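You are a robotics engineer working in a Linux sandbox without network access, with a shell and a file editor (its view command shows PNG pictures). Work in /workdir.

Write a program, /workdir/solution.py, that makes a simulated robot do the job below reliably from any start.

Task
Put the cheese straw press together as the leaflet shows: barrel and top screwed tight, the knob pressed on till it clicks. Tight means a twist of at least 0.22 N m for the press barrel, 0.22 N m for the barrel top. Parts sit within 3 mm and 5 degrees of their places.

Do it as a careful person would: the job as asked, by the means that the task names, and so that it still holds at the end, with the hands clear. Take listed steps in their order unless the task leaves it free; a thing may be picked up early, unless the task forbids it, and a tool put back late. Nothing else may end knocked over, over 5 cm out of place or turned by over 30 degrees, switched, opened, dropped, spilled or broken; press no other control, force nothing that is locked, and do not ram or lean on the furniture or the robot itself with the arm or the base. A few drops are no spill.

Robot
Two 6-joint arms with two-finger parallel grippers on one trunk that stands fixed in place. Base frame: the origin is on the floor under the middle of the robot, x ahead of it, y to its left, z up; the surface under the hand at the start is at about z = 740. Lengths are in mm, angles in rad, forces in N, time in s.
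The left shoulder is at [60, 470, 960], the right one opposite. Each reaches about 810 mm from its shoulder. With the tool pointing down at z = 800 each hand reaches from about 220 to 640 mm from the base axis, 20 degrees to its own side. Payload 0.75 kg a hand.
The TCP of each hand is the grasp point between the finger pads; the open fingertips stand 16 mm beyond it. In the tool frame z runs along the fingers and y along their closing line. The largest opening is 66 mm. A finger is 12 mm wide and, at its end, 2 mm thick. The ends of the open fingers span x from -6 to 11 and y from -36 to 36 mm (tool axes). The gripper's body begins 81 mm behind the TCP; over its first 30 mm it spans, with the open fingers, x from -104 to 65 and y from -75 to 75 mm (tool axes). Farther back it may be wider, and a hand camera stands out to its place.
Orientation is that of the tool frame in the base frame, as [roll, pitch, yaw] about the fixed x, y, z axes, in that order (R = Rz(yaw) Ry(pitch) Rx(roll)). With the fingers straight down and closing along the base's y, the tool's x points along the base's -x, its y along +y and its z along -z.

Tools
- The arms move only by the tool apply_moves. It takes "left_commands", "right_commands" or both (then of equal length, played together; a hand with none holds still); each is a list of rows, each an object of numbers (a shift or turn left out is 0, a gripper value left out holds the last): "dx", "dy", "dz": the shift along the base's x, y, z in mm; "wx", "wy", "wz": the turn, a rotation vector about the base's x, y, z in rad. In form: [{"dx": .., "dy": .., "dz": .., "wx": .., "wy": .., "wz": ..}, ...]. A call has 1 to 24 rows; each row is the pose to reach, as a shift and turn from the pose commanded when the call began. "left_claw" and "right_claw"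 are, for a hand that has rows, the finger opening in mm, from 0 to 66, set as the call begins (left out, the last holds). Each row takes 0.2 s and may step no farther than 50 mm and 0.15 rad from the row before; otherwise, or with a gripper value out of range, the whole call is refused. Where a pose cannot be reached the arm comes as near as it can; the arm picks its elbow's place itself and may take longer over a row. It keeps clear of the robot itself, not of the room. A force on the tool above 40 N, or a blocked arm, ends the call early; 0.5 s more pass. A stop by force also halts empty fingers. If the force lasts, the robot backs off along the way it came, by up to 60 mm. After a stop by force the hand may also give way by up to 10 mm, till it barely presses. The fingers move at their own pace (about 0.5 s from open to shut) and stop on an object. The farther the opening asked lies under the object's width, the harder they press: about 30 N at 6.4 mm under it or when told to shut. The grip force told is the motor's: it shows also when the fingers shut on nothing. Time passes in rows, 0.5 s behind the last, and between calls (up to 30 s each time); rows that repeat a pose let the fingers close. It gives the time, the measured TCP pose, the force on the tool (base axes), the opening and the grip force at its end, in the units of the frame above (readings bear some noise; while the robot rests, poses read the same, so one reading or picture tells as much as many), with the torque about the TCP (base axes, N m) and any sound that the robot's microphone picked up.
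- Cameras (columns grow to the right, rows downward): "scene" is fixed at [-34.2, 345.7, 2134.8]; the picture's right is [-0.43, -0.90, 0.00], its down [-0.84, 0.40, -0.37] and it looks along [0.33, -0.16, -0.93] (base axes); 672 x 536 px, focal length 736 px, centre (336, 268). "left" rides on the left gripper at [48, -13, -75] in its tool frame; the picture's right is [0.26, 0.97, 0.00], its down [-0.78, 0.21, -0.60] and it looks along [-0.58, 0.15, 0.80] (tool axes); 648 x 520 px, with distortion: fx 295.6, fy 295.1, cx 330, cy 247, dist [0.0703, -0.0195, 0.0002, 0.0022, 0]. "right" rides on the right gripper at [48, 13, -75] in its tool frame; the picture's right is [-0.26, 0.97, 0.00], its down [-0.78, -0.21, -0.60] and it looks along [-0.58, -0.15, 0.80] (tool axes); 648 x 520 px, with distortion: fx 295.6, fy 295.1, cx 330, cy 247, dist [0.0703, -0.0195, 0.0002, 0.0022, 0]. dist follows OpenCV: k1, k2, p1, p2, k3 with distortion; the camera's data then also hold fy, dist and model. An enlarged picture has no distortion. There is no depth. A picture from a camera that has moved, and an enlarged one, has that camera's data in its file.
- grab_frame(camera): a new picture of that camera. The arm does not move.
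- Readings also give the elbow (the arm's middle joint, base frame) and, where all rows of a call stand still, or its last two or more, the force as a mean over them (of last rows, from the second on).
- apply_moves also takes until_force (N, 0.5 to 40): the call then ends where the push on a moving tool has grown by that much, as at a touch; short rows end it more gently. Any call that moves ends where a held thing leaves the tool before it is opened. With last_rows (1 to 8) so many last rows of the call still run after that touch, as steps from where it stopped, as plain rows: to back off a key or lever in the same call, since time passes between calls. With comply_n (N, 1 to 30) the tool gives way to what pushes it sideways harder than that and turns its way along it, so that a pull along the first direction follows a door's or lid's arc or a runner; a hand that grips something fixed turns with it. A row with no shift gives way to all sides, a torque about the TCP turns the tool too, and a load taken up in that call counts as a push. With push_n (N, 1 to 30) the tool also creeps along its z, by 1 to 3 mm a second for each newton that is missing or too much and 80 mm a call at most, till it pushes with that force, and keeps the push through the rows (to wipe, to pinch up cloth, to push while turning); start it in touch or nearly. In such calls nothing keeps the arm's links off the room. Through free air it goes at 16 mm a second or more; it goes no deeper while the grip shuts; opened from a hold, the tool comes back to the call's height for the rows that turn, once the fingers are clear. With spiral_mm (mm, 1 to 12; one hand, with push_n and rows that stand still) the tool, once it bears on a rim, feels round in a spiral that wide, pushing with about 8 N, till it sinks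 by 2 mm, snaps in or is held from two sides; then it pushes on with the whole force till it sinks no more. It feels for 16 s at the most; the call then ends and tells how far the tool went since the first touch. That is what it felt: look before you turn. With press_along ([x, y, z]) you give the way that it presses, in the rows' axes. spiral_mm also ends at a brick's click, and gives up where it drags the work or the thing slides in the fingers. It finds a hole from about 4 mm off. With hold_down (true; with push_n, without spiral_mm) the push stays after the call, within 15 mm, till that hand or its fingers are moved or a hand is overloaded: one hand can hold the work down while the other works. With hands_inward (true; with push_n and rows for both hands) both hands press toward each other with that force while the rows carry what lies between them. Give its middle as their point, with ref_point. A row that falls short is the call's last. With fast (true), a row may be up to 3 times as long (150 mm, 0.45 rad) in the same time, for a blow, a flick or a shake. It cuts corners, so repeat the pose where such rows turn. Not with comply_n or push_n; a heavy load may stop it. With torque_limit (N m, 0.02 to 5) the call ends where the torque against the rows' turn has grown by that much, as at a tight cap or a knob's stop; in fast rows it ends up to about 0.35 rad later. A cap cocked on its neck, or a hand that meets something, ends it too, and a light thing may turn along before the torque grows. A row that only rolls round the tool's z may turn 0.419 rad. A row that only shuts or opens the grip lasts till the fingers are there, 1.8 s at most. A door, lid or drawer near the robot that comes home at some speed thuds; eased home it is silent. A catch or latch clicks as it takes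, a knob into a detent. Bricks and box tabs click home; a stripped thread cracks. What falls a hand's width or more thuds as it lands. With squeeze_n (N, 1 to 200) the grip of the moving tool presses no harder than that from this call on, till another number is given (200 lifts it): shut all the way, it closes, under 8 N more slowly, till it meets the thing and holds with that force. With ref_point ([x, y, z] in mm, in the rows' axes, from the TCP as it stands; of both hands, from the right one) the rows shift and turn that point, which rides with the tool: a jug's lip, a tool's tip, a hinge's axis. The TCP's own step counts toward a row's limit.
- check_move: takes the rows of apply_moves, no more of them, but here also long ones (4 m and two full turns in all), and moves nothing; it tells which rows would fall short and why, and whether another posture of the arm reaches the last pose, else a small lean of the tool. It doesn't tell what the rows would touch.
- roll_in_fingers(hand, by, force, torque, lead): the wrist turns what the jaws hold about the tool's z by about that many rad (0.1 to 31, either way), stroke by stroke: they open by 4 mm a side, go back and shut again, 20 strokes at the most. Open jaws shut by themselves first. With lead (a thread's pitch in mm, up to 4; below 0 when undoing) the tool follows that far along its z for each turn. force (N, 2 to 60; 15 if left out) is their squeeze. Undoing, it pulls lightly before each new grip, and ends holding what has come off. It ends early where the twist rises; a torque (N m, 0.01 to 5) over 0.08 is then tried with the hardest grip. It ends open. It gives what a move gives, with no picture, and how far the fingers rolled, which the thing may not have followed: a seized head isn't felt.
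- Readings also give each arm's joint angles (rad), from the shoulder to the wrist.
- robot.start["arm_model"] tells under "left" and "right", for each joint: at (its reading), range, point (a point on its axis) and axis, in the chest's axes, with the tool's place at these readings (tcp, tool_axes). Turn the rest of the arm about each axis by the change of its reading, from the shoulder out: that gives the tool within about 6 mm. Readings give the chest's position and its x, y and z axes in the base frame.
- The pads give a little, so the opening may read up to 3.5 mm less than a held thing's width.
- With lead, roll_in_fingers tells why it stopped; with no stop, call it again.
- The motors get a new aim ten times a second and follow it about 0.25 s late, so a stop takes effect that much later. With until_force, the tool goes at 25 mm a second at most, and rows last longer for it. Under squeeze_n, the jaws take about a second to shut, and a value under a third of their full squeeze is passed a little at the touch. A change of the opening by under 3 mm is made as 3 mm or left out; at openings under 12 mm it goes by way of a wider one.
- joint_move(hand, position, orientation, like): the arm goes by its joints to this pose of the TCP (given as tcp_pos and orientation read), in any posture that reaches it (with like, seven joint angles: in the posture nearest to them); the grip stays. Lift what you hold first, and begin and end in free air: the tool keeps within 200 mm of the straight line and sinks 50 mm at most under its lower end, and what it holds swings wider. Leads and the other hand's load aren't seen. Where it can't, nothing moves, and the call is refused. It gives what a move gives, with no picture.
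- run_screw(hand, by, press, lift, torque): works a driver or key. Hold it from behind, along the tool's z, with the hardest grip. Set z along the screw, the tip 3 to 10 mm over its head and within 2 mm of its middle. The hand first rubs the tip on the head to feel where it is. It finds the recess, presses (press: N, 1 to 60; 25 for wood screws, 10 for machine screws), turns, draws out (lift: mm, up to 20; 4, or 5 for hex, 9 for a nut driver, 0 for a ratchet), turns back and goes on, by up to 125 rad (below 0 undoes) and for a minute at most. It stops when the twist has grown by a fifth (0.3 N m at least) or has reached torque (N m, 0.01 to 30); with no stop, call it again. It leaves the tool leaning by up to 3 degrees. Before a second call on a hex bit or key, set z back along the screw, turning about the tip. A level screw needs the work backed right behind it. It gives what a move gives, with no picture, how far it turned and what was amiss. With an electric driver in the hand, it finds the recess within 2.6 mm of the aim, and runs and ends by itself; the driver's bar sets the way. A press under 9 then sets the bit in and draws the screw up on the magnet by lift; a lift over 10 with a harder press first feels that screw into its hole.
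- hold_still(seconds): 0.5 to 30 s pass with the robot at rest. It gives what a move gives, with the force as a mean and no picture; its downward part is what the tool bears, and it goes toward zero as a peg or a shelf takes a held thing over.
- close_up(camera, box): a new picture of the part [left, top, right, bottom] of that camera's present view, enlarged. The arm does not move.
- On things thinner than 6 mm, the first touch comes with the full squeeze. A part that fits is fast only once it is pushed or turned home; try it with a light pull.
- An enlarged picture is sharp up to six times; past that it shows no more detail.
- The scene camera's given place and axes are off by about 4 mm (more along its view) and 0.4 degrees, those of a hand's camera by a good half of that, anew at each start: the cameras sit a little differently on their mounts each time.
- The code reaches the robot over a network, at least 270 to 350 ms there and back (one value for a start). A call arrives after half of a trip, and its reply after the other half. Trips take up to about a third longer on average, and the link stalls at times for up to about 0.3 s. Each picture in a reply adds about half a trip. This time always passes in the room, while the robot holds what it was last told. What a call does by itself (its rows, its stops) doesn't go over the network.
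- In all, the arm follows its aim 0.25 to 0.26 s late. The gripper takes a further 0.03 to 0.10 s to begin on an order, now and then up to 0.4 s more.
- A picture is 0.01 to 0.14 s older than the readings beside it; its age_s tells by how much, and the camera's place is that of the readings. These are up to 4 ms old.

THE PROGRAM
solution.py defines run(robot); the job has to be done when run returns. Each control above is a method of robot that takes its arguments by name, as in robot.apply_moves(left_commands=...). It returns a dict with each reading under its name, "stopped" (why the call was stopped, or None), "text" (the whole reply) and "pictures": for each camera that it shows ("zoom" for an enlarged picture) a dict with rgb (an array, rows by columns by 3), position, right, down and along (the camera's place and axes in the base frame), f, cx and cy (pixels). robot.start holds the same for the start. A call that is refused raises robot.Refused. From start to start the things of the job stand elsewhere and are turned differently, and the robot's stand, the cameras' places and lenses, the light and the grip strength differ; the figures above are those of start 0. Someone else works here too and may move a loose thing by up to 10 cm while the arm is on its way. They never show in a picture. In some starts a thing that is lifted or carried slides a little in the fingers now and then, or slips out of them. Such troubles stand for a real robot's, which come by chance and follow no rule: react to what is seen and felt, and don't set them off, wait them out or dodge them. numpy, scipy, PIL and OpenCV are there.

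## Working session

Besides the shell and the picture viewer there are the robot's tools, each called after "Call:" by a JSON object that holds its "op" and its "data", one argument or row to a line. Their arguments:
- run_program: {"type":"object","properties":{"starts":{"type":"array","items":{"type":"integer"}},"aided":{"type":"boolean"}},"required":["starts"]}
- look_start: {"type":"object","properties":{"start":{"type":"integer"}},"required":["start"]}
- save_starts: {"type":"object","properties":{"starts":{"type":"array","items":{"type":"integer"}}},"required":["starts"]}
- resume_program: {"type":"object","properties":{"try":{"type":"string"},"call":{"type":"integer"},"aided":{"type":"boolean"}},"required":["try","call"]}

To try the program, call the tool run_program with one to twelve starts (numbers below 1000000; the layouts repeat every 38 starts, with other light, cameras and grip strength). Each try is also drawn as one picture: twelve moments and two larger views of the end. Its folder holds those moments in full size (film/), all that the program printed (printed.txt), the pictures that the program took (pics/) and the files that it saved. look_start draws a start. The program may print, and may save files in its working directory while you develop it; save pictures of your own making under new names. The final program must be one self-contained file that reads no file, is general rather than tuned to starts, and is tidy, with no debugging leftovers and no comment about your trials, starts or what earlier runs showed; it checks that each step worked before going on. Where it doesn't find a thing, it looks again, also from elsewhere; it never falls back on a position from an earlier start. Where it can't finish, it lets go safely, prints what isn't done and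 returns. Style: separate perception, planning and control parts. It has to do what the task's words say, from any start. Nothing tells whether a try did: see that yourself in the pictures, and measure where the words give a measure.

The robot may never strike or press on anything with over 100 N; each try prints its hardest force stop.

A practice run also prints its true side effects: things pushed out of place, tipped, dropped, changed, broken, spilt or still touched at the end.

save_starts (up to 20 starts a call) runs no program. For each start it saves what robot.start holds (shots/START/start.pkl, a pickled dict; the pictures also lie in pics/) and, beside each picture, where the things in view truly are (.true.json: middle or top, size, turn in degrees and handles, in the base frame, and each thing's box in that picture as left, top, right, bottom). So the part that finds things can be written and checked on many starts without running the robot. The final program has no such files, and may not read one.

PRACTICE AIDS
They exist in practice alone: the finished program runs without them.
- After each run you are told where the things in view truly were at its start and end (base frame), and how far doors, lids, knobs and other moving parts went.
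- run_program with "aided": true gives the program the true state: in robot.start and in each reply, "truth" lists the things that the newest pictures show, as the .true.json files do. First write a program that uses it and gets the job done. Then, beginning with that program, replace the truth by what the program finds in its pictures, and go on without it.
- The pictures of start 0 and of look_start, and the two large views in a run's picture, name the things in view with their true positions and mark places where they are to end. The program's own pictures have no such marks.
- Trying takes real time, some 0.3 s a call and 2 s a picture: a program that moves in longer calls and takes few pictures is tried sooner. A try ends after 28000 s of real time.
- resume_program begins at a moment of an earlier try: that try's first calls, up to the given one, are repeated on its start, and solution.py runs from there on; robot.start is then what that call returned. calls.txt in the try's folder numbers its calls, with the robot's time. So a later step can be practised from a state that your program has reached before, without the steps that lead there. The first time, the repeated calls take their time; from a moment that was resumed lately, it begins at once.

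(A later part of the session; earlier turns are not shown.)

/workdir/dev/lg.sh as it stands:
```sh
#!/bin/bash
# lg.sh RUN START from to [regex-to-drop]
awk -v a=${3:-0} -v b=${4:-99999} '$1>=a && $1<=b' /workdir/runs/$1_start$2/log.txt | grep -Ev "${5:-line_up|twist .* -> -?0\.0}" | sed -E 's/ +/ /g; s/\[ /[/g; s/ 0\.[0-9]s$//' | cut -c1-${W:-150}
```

View /workdir/runs/040_start54/f288_refit_yoke.jpg

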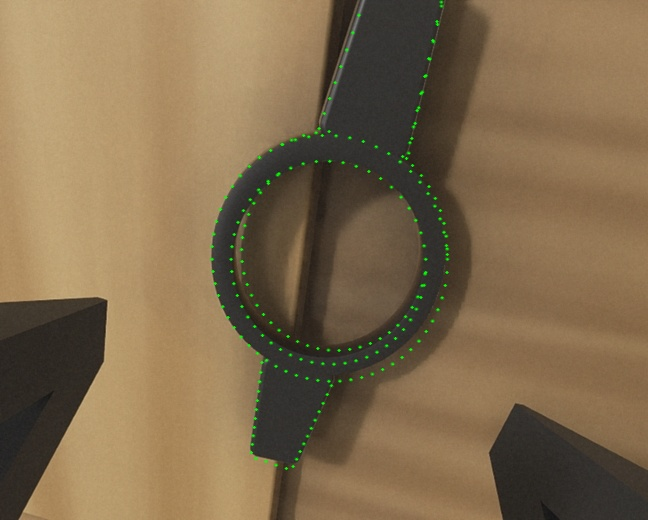

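```bash
cd /workdir; W=170 dev/lg.sh 040 57 780 875 'line_up|fit_' | tail -32
```

```text
 790 #337 grip left True 57.1 58.0 N 32.9
 793 #338 twist 0.7 push 5 -> 0.05 [0.2 0.1 -0.3] F [3.9 -3.4 3.8] Mz 0.05 op 57.1
 795 #339 twist 1.4 push 5 -> 0.04 [-0. 0.2 -0.4] F [1.2 -2.4 0.2] Mz 0.04 op 57.1
 798 #340 twist 2.2 push 5 -> 0.06 [-0.3 0.2 -0.8] F [4.3 -4.2 10.8] Mz 0.06 op 57.1
 800 #341 twist 2.9 push 5 -> 0.06 [-0.6 0.2 -1.1] F [1.3 -1.5 0.3] Mz 0.06 op 57.1
 803 #342 twist 3.6 push 5 -> 0.07 [-0.9 0.3 -1.4] F [-0.4 -0.6 0.2] Mz 0.07 op 57.1
 805 #343 twist 4.3 push 5 -> 0.05 [-0.9 0.4 -2. ] F [1.6 -1.7 4.4] Mz 0.05 op 57.1
 807 #344 twist 4.5 push 5 -> 0.07 [-0.9 0.4 -2.1] F [3. -2.8 9.4] Mz 0.07 op 57.1
 809 #345 twist 4.7 push 5 -> 0.05 [-1. 0.3 -2.3] F [2.1 -2. 8.7] Mz 0.05 op 57.1
 811 #346 twist 4.9 push 5 -> 0.01 [-1.1 0.3 -2.4] F [0.7 -0.9 1.3] Mz 0.01 op 57.1
 813 #347 twist 5.0 push 5 -> 0.06 [-1.1 0.4 -2.5] F [2.2 -2.7 8.9] Mz 0.06 op 57.1
 814 #348 twist 5.2 push 5 -> 0.03 [-1.1 0.4 -2.5] F [-1.2 0.5 0.2] Mz 0.03 op 57.1
 816 #349 twist 5.4 push 5 -> 0.02 [-1.2 0.5 -2.6] F [0.6 0. 2.4] Mz 0.02 op 57.1
 818 #350 twist 5.6 push 5 -> 0.07 [-1.2 0.5 -2.7] F [2.4 -1.9 9.6] Mz 0.07 op 57.1
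 820 #351 twist 5.8 push 5 -> 0.02 [-1.2 0.6 -2.7] F [-1.3 1.3 0.3] Mz 0.02 op 57.1
 838 #358 grip left True 56.3 58.0 N 32.7
 840 #359 twist 0.2 push 5 -> 0.04 [0.1 0. -0.1] F [3. -2.9 5.5] Mz 0.04 op 56.3
 842 #360 twist 0.4 push 5 -> 0.05 [0. 0. -0.2] F [3.4 -2.7 7.1] Mz 0.05 op 56.3
 844 #361 twist 0.5 push 5 -> -0.01 [-0. 0. -0.2] F [0.8 -0.3 0.1] Mz -0.01 op 56.3
 846 #362 twist 0.7 push 5 -> 0.05 [-0.1 0.1 -0.3] F [2.9 -2.6 6.5] Mz 0.05 op 56.3
 848 #363 twist 0.9 push 5 -> 0.05 [-0.1 0.1 -0.4] F [-0.2 -0.4 0.9] Mz 0.05 op 56.3
 850 #364 twist 1.1 push 5 -> 0.07 [-0.2 0.1 -0.4] F [3.2 -2.4 7.7] Mz 0.07 op 56.3
 852 #365 twist 1.3 push 5 -> 0.03 [-0.1 0.2 -0.5] F [3. -2.3 4.6] Mz 0.03 op 56.3
 853 #366 twist 1.4 push 5 -> 0.06 [-0.2 0.2 -0.5] F [0.4 -0.2 0.8] Mz 0.06 op 56.3
 855 #367 twist 1.6 push 5 -> 0.06 [-0.2 0.2 -0.6] F [1.9 -1.4 5.3] Mz 0.06 op 56.3
 857 #368 twist 1.8 push 5 -> 0.07 [-0.3 0.3 -0.7] F [3.1 -1.7 5.4] Mz 0.07 op 56.3
 859 #369 twist 2.0 push 5 -> 0.05 [-0.4 0.3 -0.8] F [2.5 -0.9 4.2] Mz 0.05 op 56.3
 861 #370 twist 2.2 push 5 -> 0.09 [-0.4 0.3 -0.9] F [2.8 -1.3 7.7] Mz 0.09 op 56.3
 863 #371 twist 2.3 push 5 -> 0.11 [-0.4 0.3 -1. ] F [1.9 -1.8 5.2] Mz 0.11 op 56.3
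 867 #374 twist 2.5 push 5 -> 0.59 [-0.8 0.2 -1.1] F [-0.7 -0.4 4. ] Mz 0.51 op 56.3
 872 #377 >>> The top is tight at 0.59 N m.
```

```bash
cd /workdir; for s in 51 39 54 55 56 76 77; do echo == $s; grep -B4 "top is tight" runs/040_start$s/log.txt | grep twist | sed -E 's/ +/ /g' | cut -c1-120; done; cat runs/040_start57/printed.txt; tail -3 runs/040_start57/calls.txt | cut -c1-300
```

```text
== 51
 729 #346 twist 1.6 push 5 -> 0.09 [ 1.2 0.6 -1. ] F [ 3.5 -2.2 5.9] Mz 0.09 op 56.8
 734 #349 twist 1.8 push 5 -> 0.27 [ 0.3 -0.7 -0.9] F [ 2.2 -2.1 4.7] Mz 0.26 op 56.8
 738 #352 twist 1.9 push 5 -> 0.43 [-0.5 -1.2 -1.2] F [ 3.3 -4.5 7.2] Mz 0.41 op 56.8
== 39
 777 #360 twist 1.6 push 5 -> 0.07 [ 0.7 0.4 -0.6] F [ 2.5 -2.6 0.8] Mz 0.07 op 57.0
 781 #363 twist 1.8 push 5 -> 0.31 [ 0.2 0.6 -0.9] F [ 4.5 -4.3 7.5] Mz 0.30 op 56.4
 786 #366 twist 1.8 push 5 -> 0.44 [ 0.3 0.5 -0.9] F [ 0.8 -1.5 1.5] Mz 0.39 op 56.4
== 54
 952 #413 twist 1.4 push 5 -> 0.06 [ 0.4 0.8 -0.6] F [ 1.9 -1.1 2.2] Mz 0.06 op 57.0
 953 #414 twist 1.6 push 5 -> 0.10 [ 0.4 0.6 -0.7] F [ 1.9 -0.7 4.3] Mz 0.10 op 57.0
 958 #417 twist 1.8 push 5 -> 0.42 [-0.7 0.2 -1. ] F [ 4. -4. 7.4] Mz 0.41 op 56.4
== 55
 865 #380 twist 1.4 push 5 -> 0.04 [ 0.5 0.3 -0.8] F [ 2.2 -1.9 8. ] Mz 0.04 op 56.3
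 867 #381 twist 1.6 push 5 -> 0.08 [ 0.5 0.1 -0.8] F [ 2.6 -2.7 5.7] Mz 0.08 op 56.3
 872 #384 twist 1.8 push 5 -> 0.38 [ 0.6 0.7 -0.9] F [ 1.8 -1.2 7. ] Mz 0.31 op 56.3
== 56
 949 #444 twist 2.2 push 5 -> 0.04 [-0.5 0.5 -0.8] F [ 0.3 -1.1 5.7] Mz 0.04 op 57.0
 954 #447 twist 2.3 push 5 -> 0.28 [-0.5 0.5 -0.9] F [ 0.1 -0.6 6. ] Mz 0.25 op 57.0
 958 #450 twist 2.4 push 5 -> 0.48 [-0.5 0.5 -0.9] F [ 0.5 -1.5 4.8] Mz 0.45 op 57.0
== 76
 902 #394 twist 1.4 push 5 -> 0.04 [ 0.4 0.6 -0.9] F [ 1.9 -0.8 1.9] Mz 0.04 op 57.1
 906 #397 twist 1.6 push 5 -> 0.21 [ 0.5 0.5 -1. ] F [ 0.9 -0.2 3.9] Mz 0.23 op 57.1
 911 #400 twist 1.7 push 5 -> 0.49 [ 0.4 0.5 -1.2] F [ 2.8 -2.4 6.6] Mz 0.46 op 57.1
== 77
 966 #428 twist 1.8 push 5 -> 0.30 [ 1.1 -0.2 -0.9] F [ 2.7 -3.4 5.2] Mz 0.30 op 56.9
 971 #431 twist 1.9 push 5 -> 0.28 [ 0.9 -0.3 -1.7] F [ 2.8 -4.4 6.3] Mz 0.28 op 56.2
 975 #434 twist 1.9 push 5 -> 0.43 [ 0.8 -0.2 -1.8] F [ 1.4 -3.1 3.5] Mz 0.40 op 56.1
 504 The barrel is tight at 0.36 N m.
 872 The top is tight at 0.59 N m.
1065 The press is put together.
1070 cpu 44 calls 469 MB 240
467 1064.7 s apply_moves
468 1065.1 s close_up
469 1070.0 s apply_moves
```

```bash
cd /workdir; cat src/00_geometry.py src/10_kinematics.py src/20_shapes.py
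```

```text
"""Assemble the cheese straw press with two arms.

The file has four parts: geometry and models, perception, planning and control, followed by the
job itself.  Lengths are in mm, angles in rad, and poses are 4 x 4 matrices in the base frame.
"""
import contextlib
import itertools
import math

import cv2
import numpy as np
from scipy.spatial.distance import cdist

cv2.setNumThreads(1)

HANDS = ("left", "right")
UP = np.array([0.0, 0.0, 1.0])
TABLE_Z = 739.0


class Trouble(Exception):
    """A step did not work out; the message says what was seen or felt."""


# ======================================================================================
# Geometry
# ======================================================================================

def norm(v):
    return math.sqrt(float(np.dot(v, v)))


def unit(v):
    v = np.asarray(v, float)
    return v / max(norm(v), 1e-12)


def angle_between(a, b):
    return math.acos(min(1.0, max(-1.0, float(unit(a) @ unit(b)))))


def heading(azimuth):
    return np.array([math.cos(azimuth), math.sin(azimuth), 0.0])


def rotation(vector):
    return cv2.Rodrigues(np.asarray(vector, float))[0]


def rotation_vector(matrix):
    skew = 0.5 * np.array([matrix[2, 1] - matrix[1, 2], matrix[0, 2] - matrix[2, 0],
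                           matrix[1, 0] - matrix[0, 1]])
    sine, cosine = norm(skew), 0.5 * (np.trace(matrix[:3, :3]) - 1.0)
    if sine < 1e-4 and cosine < 0:
        return cv2.Rodrigues(np.ascontiguousarray(matrix[:3, :3]))[0].ravel()
    return skew * (math.atan2(sine, cosine) / sine if sine > 1e-9 else 1.0)


def rot_y(angle):
    c, s = math.cos(angle), math.sin(angle)
    return np.array([[c, 0.0, s], [0.0, 1.0, 0.0], [-s, 0.0, c]])


def rot_z(angle):
    c, s = math.cos(angle), math.sin(angle)
    return np.array([[c, -s, 0.0], [s, c, 0.0], [0.0, 0.0, 1.0]])


def turn_onto(a, b):
    """The smallest rotation that takes direction a to direction b."""
    axis = np.cross(a, b)
    if norm(axis) < 1e-9:
        axis = np.cross(a, [1.0, 0.0, 0.0] if abs(a[0]) < 0.9 else [0.0, 1.0, 0.0])
    return rotation(unit(axis) * angle_between(a, b))


def pose(position=(0.0, 0.0, 0.0), axes=None):
    result = np.eye(4)
    result[:3, 3] = position
    if axes is not None:
        result[:3, :3] = axes
    return result


def inverse(frame):
    return pose(-frame[:3, :3].T @ frame[:3, 3], frame[:3, :3].T)


def transform(frame, points):
    return np.asarray(points, float) @ frame[:3, :3].T + frame[:3, 3]


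def shifted(frame, shift):
    return pose(frame[:3, 3] + shift, frame[:3, :3])


def nudge(step):
    """The pose given by three shifts and a rotation vector."""
    return pose(step[:3], rotation(step[3:6]))


def difference(a, b):
    """Shift and rotation vector, in base axes, that lead from pose a to pose b."""
    return np.concatenate([b[:3, 3] - a[:3, 3], rotation_vector(b[:3, :3] @ a[:3, :3].T)])


def blend(a, b, share):
    step = difference(a, b) * share
    return pose(a[:3, 3] + step[:3], rotation(step[3:]) @ a[:3, :3])


def from_rpy(rpy):
    return rot_z(rpy[2]) @ rot_y(rpy[1]) @ rotation([rpy[0], 0.0, 0.0])


def to_rpy(axes):
    return [math.atan2(axes[2, 1], axes[2, 2]), math.asin(min(1.0, max(-1.0, -axes[2, 0]))),
            math.atan2(axes[1, 0], axes[0, 0])]


def orthonormal(axes):
    left, _, right = np.linalg.svd(np.asarray(axes, float))
    return left @ right


def tool_axes(azimuth, tilt=0.0, roll=0.0):
    """Fingers leaning from straight down towards the azimuth; at roll 0 the camera trails."""
    return rot_z(azimuth) @ rot_y(math.pi - tilt) @ rot_z(roll)


# ======================================================================================
# Models: the arms
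# ======================================================================================

class Kinematics:
    """One arm: where its joint readings put the tool, given the errors of its build."""

    UPPER_ARM = np.array([59.55, 0.0, 300.0])
    FOREARM = 300.0
    HAND = 199.8
    REAL_JOINTS = [0, 1, 3, 4, 5, 6]

    def __init__(self, start, hand):
        model = start["arm_model"][hand]
        chest = np.round(start["chest position"], 0)
        self.read_stand = pose(chest + model["point"][1])
        self.sense = float(np.sign(model["axis"][0][2]))
        self.low, self.high = np.array(model["range"])[self.REAL_JOINTS].T
        tool = pose(chest + model["tcp"], orthonormal(np.array(model["tool_axes"]).T))
        self.read_mount = inverse(tool) @ picture_pose(start["pictures"][hand])
        self.set_errors(np.zeros(18))

    def set_errors(self, errors):
        """Six joint offsets, the arm's place on the trunk and the camera's place on its mount."""
        self.offset = errors[:6]
        self.stand = self.read_stand @ nudge(errors[6:12])
        self.shoulder = self.stand[:3, 3]
        self.mount = self.read_mount @ nudge(errors[12:18])

    def chain(self, joints):
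        """The six joint axes, the elbow, the wrist and the tool's pose."""
        q = joints + self.offset
        waist = self.stand[:3, :3] @ rot_z(self.sense * q[0])
        upper = waist @ rot_y(q[1])
        fore = upper @ rot_y(q[2])
        rolled = fore @ rot_z(self.sense * q[3])
        tool = rolled @ rot_y(q[4]) @ rot_z(self.sense * q[5])
        elbow = self.shoulder + upper @ self.UPPER_ARM
        wrist = elbow + fore[:, 2] * self.FOREARM
        axes = np.array([self.sense * waist[:, 2], waist[:, 1], waist[:, 1], self.sense * fore[:, 2],
                         rolled[:, 1], self.sense * tool[:, 2]])
        return axes, elbow, wrist, pose(wrist + tool[:, 2] * self.HAND, tool)

    def forward(self, joints):
        return self.chain(joints)[3]

    def jacobian(self, joints, point=None):
        axes, elbow, wrist, tool = self.chain(joints)
        point = tool[:3, 3] if point is None else point
        pivots = np.array([self.shoulder, self.shoulder, elbow, wrist, wrist, wrist])
        return np.vstack([np.cross(axes, point - pivots).T, axes.T])

    def weight_torques(self, joints):
        """What the arm's own weight puts on each joint, in N m."""
        axes, elbow, wrist, tool = self.chain(joints)
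        pivots = np.array([self.shoulder, self.shoulder, elbow, wrist, wrist, wrist])
        masses = ((1, 0.79, 0.32 * self.shoulder + 0.68 * elbow), (2, 0.73, 0.37 * elbow + 0.63 * wrist),
                  (5, 0.72, wrist + 112.0 * tool[:3, 2]))
        torques = np.zeros(6)
        for last, mass, place in masses:
            torques[:last + 1] += (9.81e-3 * mass * np.cross(axes, place - pivots) @ -UP)[:last + 1]
        return torques

    def solve(self, tool, near=None):
        """Joints for a pose with the elbow up, whatever their ranges; None if it is too far."""
        tool = inverse(self.stand) @ tool
        reach = tool[:3, 3] - tool[:3, 2] * self.HAND
        upper, span = norm(self.UPPER_ARM), norm(reach)
        if not 20.0 < span < upper + self.FOREARM - 0.01:
            return None
        crank = math.atan2(self.UPPER_ARM[0], self.UPPER_ARM[2])
        waist = math.atan2(reach[1], reach[0])
        lift = (math.atan2(math.hypot(reach[0], reach[1]), reach[2]) - crank
                - math.acos((upper ** 2 + span ** 2 - self.FOREARM ** 2) / (2 * upper * span)))
        bend = math.pi + crank - math.acos(
            (upper ** 2 + self.FOREARM ** 2 - span ** 2) / (2 * upper * self.FOREARM))
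        m = (rot_z(waist) @ rot_y(lift + bend)).T @ tool[:3, :3]
        side = -1.0 if near is not None and near[4] + self.offset[4] < 0 else 1.0
        joints = np.array([self.sense * waist, lift, bend,
                           self.sense * math.atan2(side * m[1, 2], side * m[0, 2]),
                           side * math.acos(min(1.0, max(-1.0, m[2, 2]))),
                           self.sense * math.atan2(side * m[2, 1], -side * m[2, 0])]) - self.offset
        if near is not None:
            joints[[3, 5]] += 2 * math.pi * np.round((near[[3, 5]] - joints[[3, 5]]) / (2 * math.pi))
        return joints

    def room(self, joints):
        """How far each joint is from the nearer end of its range."""
        return np.minimum(joints - self.low, self.high - joints)


def picture_pose(picture):
    axes = np.stack([picture["right"], picture["down"], picture["along"]], axis=1)
    return pose(picture["position"], orthonormal(axes))


# ======================================================================================
# Models: the parts, the hands and the room
# ======================================================================================

class Block:
    """A box, given by the pose of its middle and its size."""

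    def __init__(self, frame, size):
        self.frame, self.half = frame, np.asarray(size, float) / 2.0

    @staticmethod
    def between(low, high):
        return Block(pose(np.add(low, high) / 2.0), np.subtract(high, low))

    @property
    def corners(self):
        return transform(self.frame, self.half * list(itertools.product((-1.0, 1.0), repeat=3)))

    def distance(self, points):
        return box_distance(np.abs(transform(inverse(self.frame), points)) - self.half)

    def hides(self, points, eye):
        eye = transform(inverse(self.frame), eye)
        rays = transform(inverse(self.frame), points) - eye + 1e-9
        cuts = (np.array([-self.half, self.half]) - eye) / rays[..., None, :]
        enter, leave = cuts.min(axis=-2).max(axis=-1), cuts.max(axis=-2).min(axis=-1)
        return (enter < leave) & (enter < 0.998) & (leave > 0.0)


def box_distance(beyond):
    return np.linalg.norm(np.maximum(beyond, 0.0), axis=-1) + np.minimum(beyond.max(axis=-1), 0.0)


class Shape:
    """A part that is round about its z axis, with its foot at z = 0.

    Rests are the tilts (degrees) at which it can lie.  The profile is its cut, as (radius, height)
    corners walked anticlockwise.  Drums (radius, from, to) hold it for clearance.  Wings are the
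    corners of a flat arm along +x, mirrored to -x.
    """

    def __init__(self, name, colour, rests, profile, drums=None, wings=None):
        self.name, self.colour, self.rests = name, colour, np.radians(rests)
        self.lying = next((tilt for tilt in self.rests if math.sin(tilt) > 0.8), math.pi / 2.0)
        self.corners = np.array(profile, float)
        self.sides = np.roll(self.corners, -1, axis=0) - self.corners
        self.normals = self.sides[:, ::-1] * [1.0, -1.0] / np.linalg.norm(self.sides, axis=1)[:, None]
        self.radius, self.height = self.corners.max(axis=0)
        self.drums = np.array(drums or [(self.radius, 0.0, self.height)], float)
        self.wings = None if wings is None else np.array(wings, float)
        self.span = self.radius if wings is None else self.wings[:, 0].max()
        self.size = math.hypot(self.span, self.height / 2.0)
        self.bulk = next((low + high) / 2.0 for radius, low, high in self.drums if radius > 0.8 * self.radius)
        self.rims, self.skin = self._rims(), self._skin()
        self.wing_blocks = [] if wings is None else [
            Block.between([x, -wings[-2][1], 0.0], [x + self.span - self.radius + 1.0, wings[-2][1], self.height])
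            for x in (-self.span, self.radius - 1.0)]

    def _rims(self):
        """Points on its outermost edges."""
        turns = np.linspace(0.0, 2 * math.pi, 24, endpoint=False)
        outer = self.corners[(self.normals[:, 0] > 0.2) | (np.roll(self.normals[:, 0], 1) > 0.2)]
        outer = np.vstack([np.linspace(a, b, 1 + int(norm(b - a) / 25.0), endpoint=False)
                           for a, b in zip(outer, outer[1:])] + [outer[-1]])
        rims = [np.c_[radius * np.cos(turns), radius * np.sin(turns), np.full(24, z)][::1 if radius > 10 else 6]
                for radius, z in outer]
        if self.wings is not None:
            rims += [np.c_[self.wings * side, np.full(len(self.wings), z)] for side in (1, -1) for z in (0, self.height)]
        return np.vstack(rims)

    def distance(self, points):
        radial = np.hypot(points[..., 0], points[..., 1])
        gaps = [box_distance(np.stack([radial - radius, np.abs(points[..., 2] - (low + high) / 2) - (high - low) / 2], -1))
                for radius, low, high in self.drums]
        return np.min(gaps + [block.distance(points) for block in self.wing_blocks], axis=0)

    def hides(self, points, eye):
        """Which points the part covers, seen from the eye; each side of the profile is a cone to cut."""
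        points, rays = points[:, None], (eye - points)[:, None]
        radial, axial = self.normals.T
        rest = np.sum(self.normals * self.corners, axis=1) - axial * points[..., 2]
        climb = axial * rays[..., 2]
        a = radial ** 2 * np.sum(rays[..., :2] ** 2, axis=-1) - climb ** 2 + 1e-9
        b = radial ** 2 * np.sum(rays[..., :2] * points[..., :2], axis=-1) + rest * climb
        c = radial ** 2 * np.sum(points[..., :2] ** 2, axis=-1) - rest ** 2
        shares = (np.sqrt(np.maximum(b * b - a * c, 0.0)) * np.array([[[1.0]], [[-1.0]]]) - b) / a
        cuts = points + shares[..., None] * rays
        off = np.stack([np.hypot(cuts[..., 0], cuts[..., 1]), cuts[..., 2]], axis=-1) - self.corners
        along = np.sum(off * self.sides, axis=-1) / np.sum(self.sides ** 2, axis=1)
        hit = (shares > 0) & (shares < 1) & (along >= 0) & (along <= 1) & (np.abs(np.sum(off * self.normals, -1)) < 0.02)
        return np.any([hit.any(axis=(0, 2))] + [block.hides(points[:, 0], eye) for block in self.wing_blocks], axis=0)

    def edges(self, eye, spacing):
        """Points and tangents of the edges that face the eye, and how sure each is to show."""
        rows = self._circles(eye, spacing) + self._limbs(eye, spacing)
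        if self.wings is not None:
            rows += self._wing_edges(eye, spacing)
        points, tangents, outward, weights = (np.concatenate(column) for column in zip(*rows))
        seen = weights > 0
        seen[seen] = ~self.hides(points[seen] + 0.2 * outward[seen], eye)
        return points[seen], tangents[seen], weights[seen]

    def _circles(self, eye, spacing):
        before = np.roll(self.normals, 1, axis=0)
        counts = np.where(self.corners[:, 0] > 0, np.maximum(8, 2 * math.pi * self.corners[:, 0] / spacing), 0).astype(int)
        corner = np.repeat(np.arange(len(counts)), counts)
        turns = np.concatenate([np.arange(count) * 2 * math.pi / max(count, 1) for count in counts])
        out = np.stack([np.cos(turns), np.sin(turns), 0.0 * turns], axis=1)
        points, first, second = (out * flat[corner, :1] + UP * flat[corner, 1:] for flat in (self.corners, before, self.normals))
        return [(points, out[:, [1, 0, 2]] * [-1.0, 1.0, 0.0], first + second, edge_weights(first, second, eye - points))]

    def _limbs(self, eye, spacing):
        rows = []
        for corner, side, normal in zip(self.corners, self.sides, self.normals):
            if normal[0] < 0.2:
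                continue
            cosine = (corner[0] - normal[1] * (eye[2] - corner[1]) / normal[0]) / max(norm(eye[:2]), 1e-6)
            for sign in (1.0, -1.0) if abs(cosine) < 1.0 else ():
                out = heading(math.atan2(eye[1], eye[0]) + sign * math.acos(cosine))
                along = out * side[0] + UP * side[1]
                seen_length = norm(np.cross(along, unit(eye - UP * corner[1])))
                points = spaced(out * corner[0] + UP * corner[1], along, round(seen_length / spacing))
                rows.append((points, np.tile(unit(along), (len(points), 1)),
                             np.tile(out * normal[0] + UP * normal[1], (len(points), 1)), np.ones(len(points))))
        return rows

    def _wing_edges(self, eye, spacing):
        rows = []
        for corners, (z, face) in itertools.product((self.wings, -self.wings), ((0.0, -UP), (self.height, UP))):
            for a, b in zip(corners, corners[1:]):
                along = np.append(b - a, 0.0)
                points = spaced(np.append(a, z), along, round(norm(along) / spacing))
                first, second = (np.tile(normal, (len(points), 1)) for normal in (face, unit(np.cross(along, UP))))
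                rows.append((points, np.cross(UP, second), first + second, edge_weights(first, second, eye - points)))
        return rows

    def _skin(self, count=160):
        """Points spread evenly over the surface of the widest drum, and the normals there."""
        steps = np.arange(count)
        area = np.linalg.norm(self.sides, axis=1) * (self.corners[:, 0] + self.sides[:, 0] / 2.0)
        area = np.cumsum(area * (self.corners[:, 0] + self.sides[:, 0] / 2.0 > 0.3 * self.radius))
        side = np.searchsorted(area, (steps + 0.5) / count * area[-1])
        flat = self.corners[side] + self.sides[side] * (0.15 + 0.7 * (0.755 * steps % 1.0))[:, None]
        out = np.stack([np.cos(2.4 * steps), np.sin(2.4 * steps), 0.0 * steps], axis=1)
        return out * flat[:, :1] + UP * flat[:, 1:], out * self.normals[side, :1] + UP * self.normals[side, 1:]

    def faces(self, eye):
        """Points on the surface that the eye sees well."""
        points, normals = self.skin
        seen = np.sum(normals * (eye - points), axis=1) > 0.3 * norm(eye)
        seen[seen] = ~self.hides(points[seen] + 0.2 * normals[seen], eye)
        return points[seen]


def spaced(begin, along, count):
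    return begin + np.outer((np.arange(count) + 0.5) / max(count, 1), along)


def edge_weights(first, second, sights):
    """An edge between two faces counts in full where one is turned away, and less where both are seen."""
    facing = (np.sum(first * sights, axis=1) > 0).astype(int) + (np.sum(second * sights, axis=1) > 0)
    return np.choose(facing, [0.0, 1.0, 0.45 * (1.0 - np.sum(first * second, axis=1)).clip(0.0, 1.0) ** 0.5])


SHAPES = {shape.name: shape for shape in (
    Shape("ring", "copper", (0, 180, 90),
          [(25.5, 0), (29.3, 0), (29.3, 36), (26, 36), (24.5, 34.5), (24.5, 13), (18, 13), (18, 10), (25.5, 10)]),
    Shape("die", "brass", (0, 180, 90),
          [(0, 0), (22.7, 0), (23.8, 1.1), (23.8, 12), (20.6, 12), (20.6, 2.5), (0, 2.5)]),
    Shape("barrel", "steel", (0, 180, 88),
          [(20.8, 0), (23.4, 0), (24.1, 0.8), (24.1, 84.5), (27.5, 84.5), (27.5, 88.5), (24.1, 88.5), (24.1, 109.2),
           (23.4, 110), (20.8, 110)], drums=[(24.3, 0, 110), (27.5, 84.5, 88.5)]),
    Shape("plunger", "white", (0, 96, 88, 80),
          [(0, 0), (20.1, 0), (20.1, 12), (5, 12), (5, 152), (4, 152), (4, 162.3), (2.5, 164), (0, 164)],
          drums=[(20, 0, 12), (5, 12, 164)]),
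    Shape("yoke", "black", (0,), [(24.8, 0), (29.9, 0), (29.9, 10), (24.8, 10)],
          wings=[(28, -10.5), (61.5, -6.7), (61.5, 6.7), (28, 10.5)]),
    Shape("top", "copper", (0, 180, 90),
          [(25.5, 0), (29, 0), (29, 15.5), (27.5, 17), (5.3, 17), (5.3, 11.5), (25.5, 11.5)]),
    Shape("collar", "white", (0, 40, 90), [(5.6, 0), (12, 0), (13, 1), (13, 17), (12, 18), (5.6, 18)]),
    Shape("knob", "red", (0, 180, 62, 90),
          [(4.4, 0), (11, 0), (11, 11.5), (19.9, 17), (19.9, 25.6), (15, 30), (0, 30), (0, 11), (4.4, 11)],
          drums=[(11, 0, 14), (20, 14, 30)]),
)}


class Part:
    """A shape and the pose of its foot, which is None while it has not been found."""

    def __init__(self, shape, frame=None):
        self.shape, self.name, self.frame = shape, shape.name, frame

    def at(self, height):
        return self.frame[:3, 3] + self.frame[:3, 2] * height

    @property
    def middle(self):
        return self.at(self.shape.height / 2.0)

    @property
    def rims(self):
        return transform(self.frame, self.shape.rims)

    @property
    def tilt(self):
        return angle_between(self.frame[:3, 2], UP)

    @property
    def turned_over(self):
        return self.frame @ pose(UP * self.shape.height, rot_y(math.pi))

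    def stand_at(self, foot):
        self.frame = pose(foot, turn_onto(self.frame[:3, 2], UP) @ self.frame[:3, :3])

    def distance(self, points):
        return self.shape.distance(transform(inverse(self.frame), points))

    def hides(self, points, eye):
        local = inverse(self.frame)
        return self.shape.hides(transform(local, points), transform(local, eye))


FINGERTIP = 16.0
PAD = np.array([2.5, 0.0, 9.0])
FINGER_BALLS = np.array([(x, y, z, radius) for xs, y, z, radius in (
    ((-1, 3, 7), 1, 15, 1.2), ((-3.5, 2, 7.5), 3.5, 8, 2.5), ((-5.5, 1, 8), 6, 0, 4), ((-8, 8.5), 9, -10, 6),
    ((-11, 9), 12.5, -22, 8.5), ((-15, 0, 13), 15.5, -36, 10.5), ((-17, 0, 16), 17.5, -50, 12),
    ((-11, 11), 18, -66, 12)) for x in xs], float)
FINGER_HULL = np.array([(x, y, z) for xs, ys, z in (((-3, 9), (-0.7, 3), 17), ((-30, 29), (4.5, 28), -45))
                        for x in xs for y in ys], float)
BODY_BALLS = np.array([(x, y, z, radius) for xs, ys, z, radius in (
    ((-9, 9), (-63, -42, -21, 0, 21, 42, 63), -89, 14), ((-27, 22), (-38, -13, 13, 38), -101, 15), ((0,), (-46, 46), -104, 18),
    ((-97, -73), (-10, 10), -108, 18), ((-97, -73), (0,), -124, 23), ((-48, -18, 14), (0,), -118, 25),
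    ((0,), (0,), -150, 42), ((0,), (0,), -195, 45)) for x in xs for y in ys], float)


def hand_balls(hand, opening):
    """Balls (x, y, z, radius) in the tool frame that fill the fingers, the gripper and its camera."""
    finger = FINGER_BALLS + [0.0, opening / 2.0, 0.0, 0.0]
    camera = [50.0, -13.0 if hand == "left" else 13.0, -84.0, 20.0]
    return np.vstack([finger, finger * [1, -1, 1, 1], BODY_BALLS, camera])


def moved_balls(frame, balls):
    return np.c_[transform(frame, balls[:, :3]), balls[:, 3]]


def arm_balls(kin, joints, balls):
    """The balls of the base and upper arm, those of the forearm, and the hand's, in the base frame."""
    _, elbow, wrist, tool = kin.chain(joints)
    upper = [(*(kin.shoulder - 70.0 * UP), 85.0)] + [(*(kin.shoulder + (elbow - kin.shoulder) * share), 48.0)
                                                     for share in (0.0, 0.25, 0.5, 0.75, 1.0)]
    fore = [(*(elbow + (wrist - elbow) * share), 40.0) for share in (0.2, 0.4, 0.6, 0.8)]
    return np.array(upper), np.array(fore), moved_balls(tool, balls)


class Balls:
    """An obstacle made of balls."""

    def __init__(self, balls):
        self.balls = balls

    def distance(self, points):
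        return (cdist(points.reshape(-1, 3), self.balls[:, :3]) - self.balls[:, 3]).min(axis=1).reshape(points.shape[:-1])

    def hides(self, points, eye):
        rays = points - eye
        length = np.linalg.norm(rays, axis=-1, keepdims=True)
        centres = self.balls[:, :3] - eye
        along = (rays / length) @ centres.T
        near = np.sum(centres ** 2, axis=1) - along ** 2 < self.balls[:, 3] ** 2
        return np.any(near & (along > 0.0) & (along < length), axis=-1)


class Berth:
    """An obstacle with some room to spare round it."""

    def __init__(self, obstacle, width):
        self.obstacle, self.width = obstacle, width

    def distance(self, points):
        return self.obstacle.distance(points) - self.width


BOARD_SIZE = np.array([250.0, 300.0, 10.0])
PLATFORM = Block.between([-240.0, -605.0, 700.0], [185.0, 605.0, 835.0])
POLE = Block.between([-260.0, -60.0, 700.0], [-60.0, 60.0, 2000.0])


class World:
    """What is known of the table and the things on it; what is not known yet counts as filled."""

    def __init__(self):
        self.parts = {name: Part(shape) for name, shape in SHAPES.items()}
        self.fitted, self.boards = [], []
        self.leaflet = Block.between([660.0, -200.0, 0.0], [2e3, 2e3, 1010.0])
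        self.table_low, self.table_high = np.array([190.0, -600.0]), np.array([1000.0, 660.0])

    def obstacles(self, but=(), berth=0.0):
        """All that is in the way, with a berth round the parts that are on the press."""
        floor = Block.between([-2e3, -2e3, 0.0], [2e3, 2e3, TABLE_Z])
        wall = Block.between([-2e3, self.table_high[1] + 5.0, 0.0], [2e3, 3e3, 3e3])
        things = [Berth(part, berth * (part in self.fitted)) if part.frame is not None else
                  Block.between([190.0, -2e3, 0.0], [2e3, 2e3, TABLE_Z + 15.0 + part.shape.height])
                  for part in self.parts.values() if part not in but]
        return [floor, wall, PLATFORM, POLE, self.leaflet] + self.boards + things

    def on_table(self, points, margin=0.0):
        return np.all((points[..., :2] > self.table_low + margin) & (points[..., :2] < self.table_high - margin), axis=-1)

    def board_gap(self, points):
        """How far points lie from the nearest board, seen from above; below zero on it."""
        return np.min([np.full(np.shape(points)[:-1], 1e3)] + [
            box_distance((np.abs(transform(inverse(board.frame), points)) - board.half)[..., :2])
            for board in self.boards], axis=0)

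    def is_sunk(self, part):
        """Whether a part would have to lie inside a board."""
        rims = part.rims
        return bool(np.any((self.board_gap(rims) < -9.0) & (rims[:, 2] < TABLE_Z + BOARD_SIZE[2] - 6.0)))

    def floors(self, point, length):
        """The heights, of the table or a board, on which a thing of this length may rest near a point."""
        gap = self.board_gap(point)
        return [TABLE_Z] * bool(gap > -length) + [TABLE_Z + BOARD_SIZE[2]] * bool(gap < 12.0)
```

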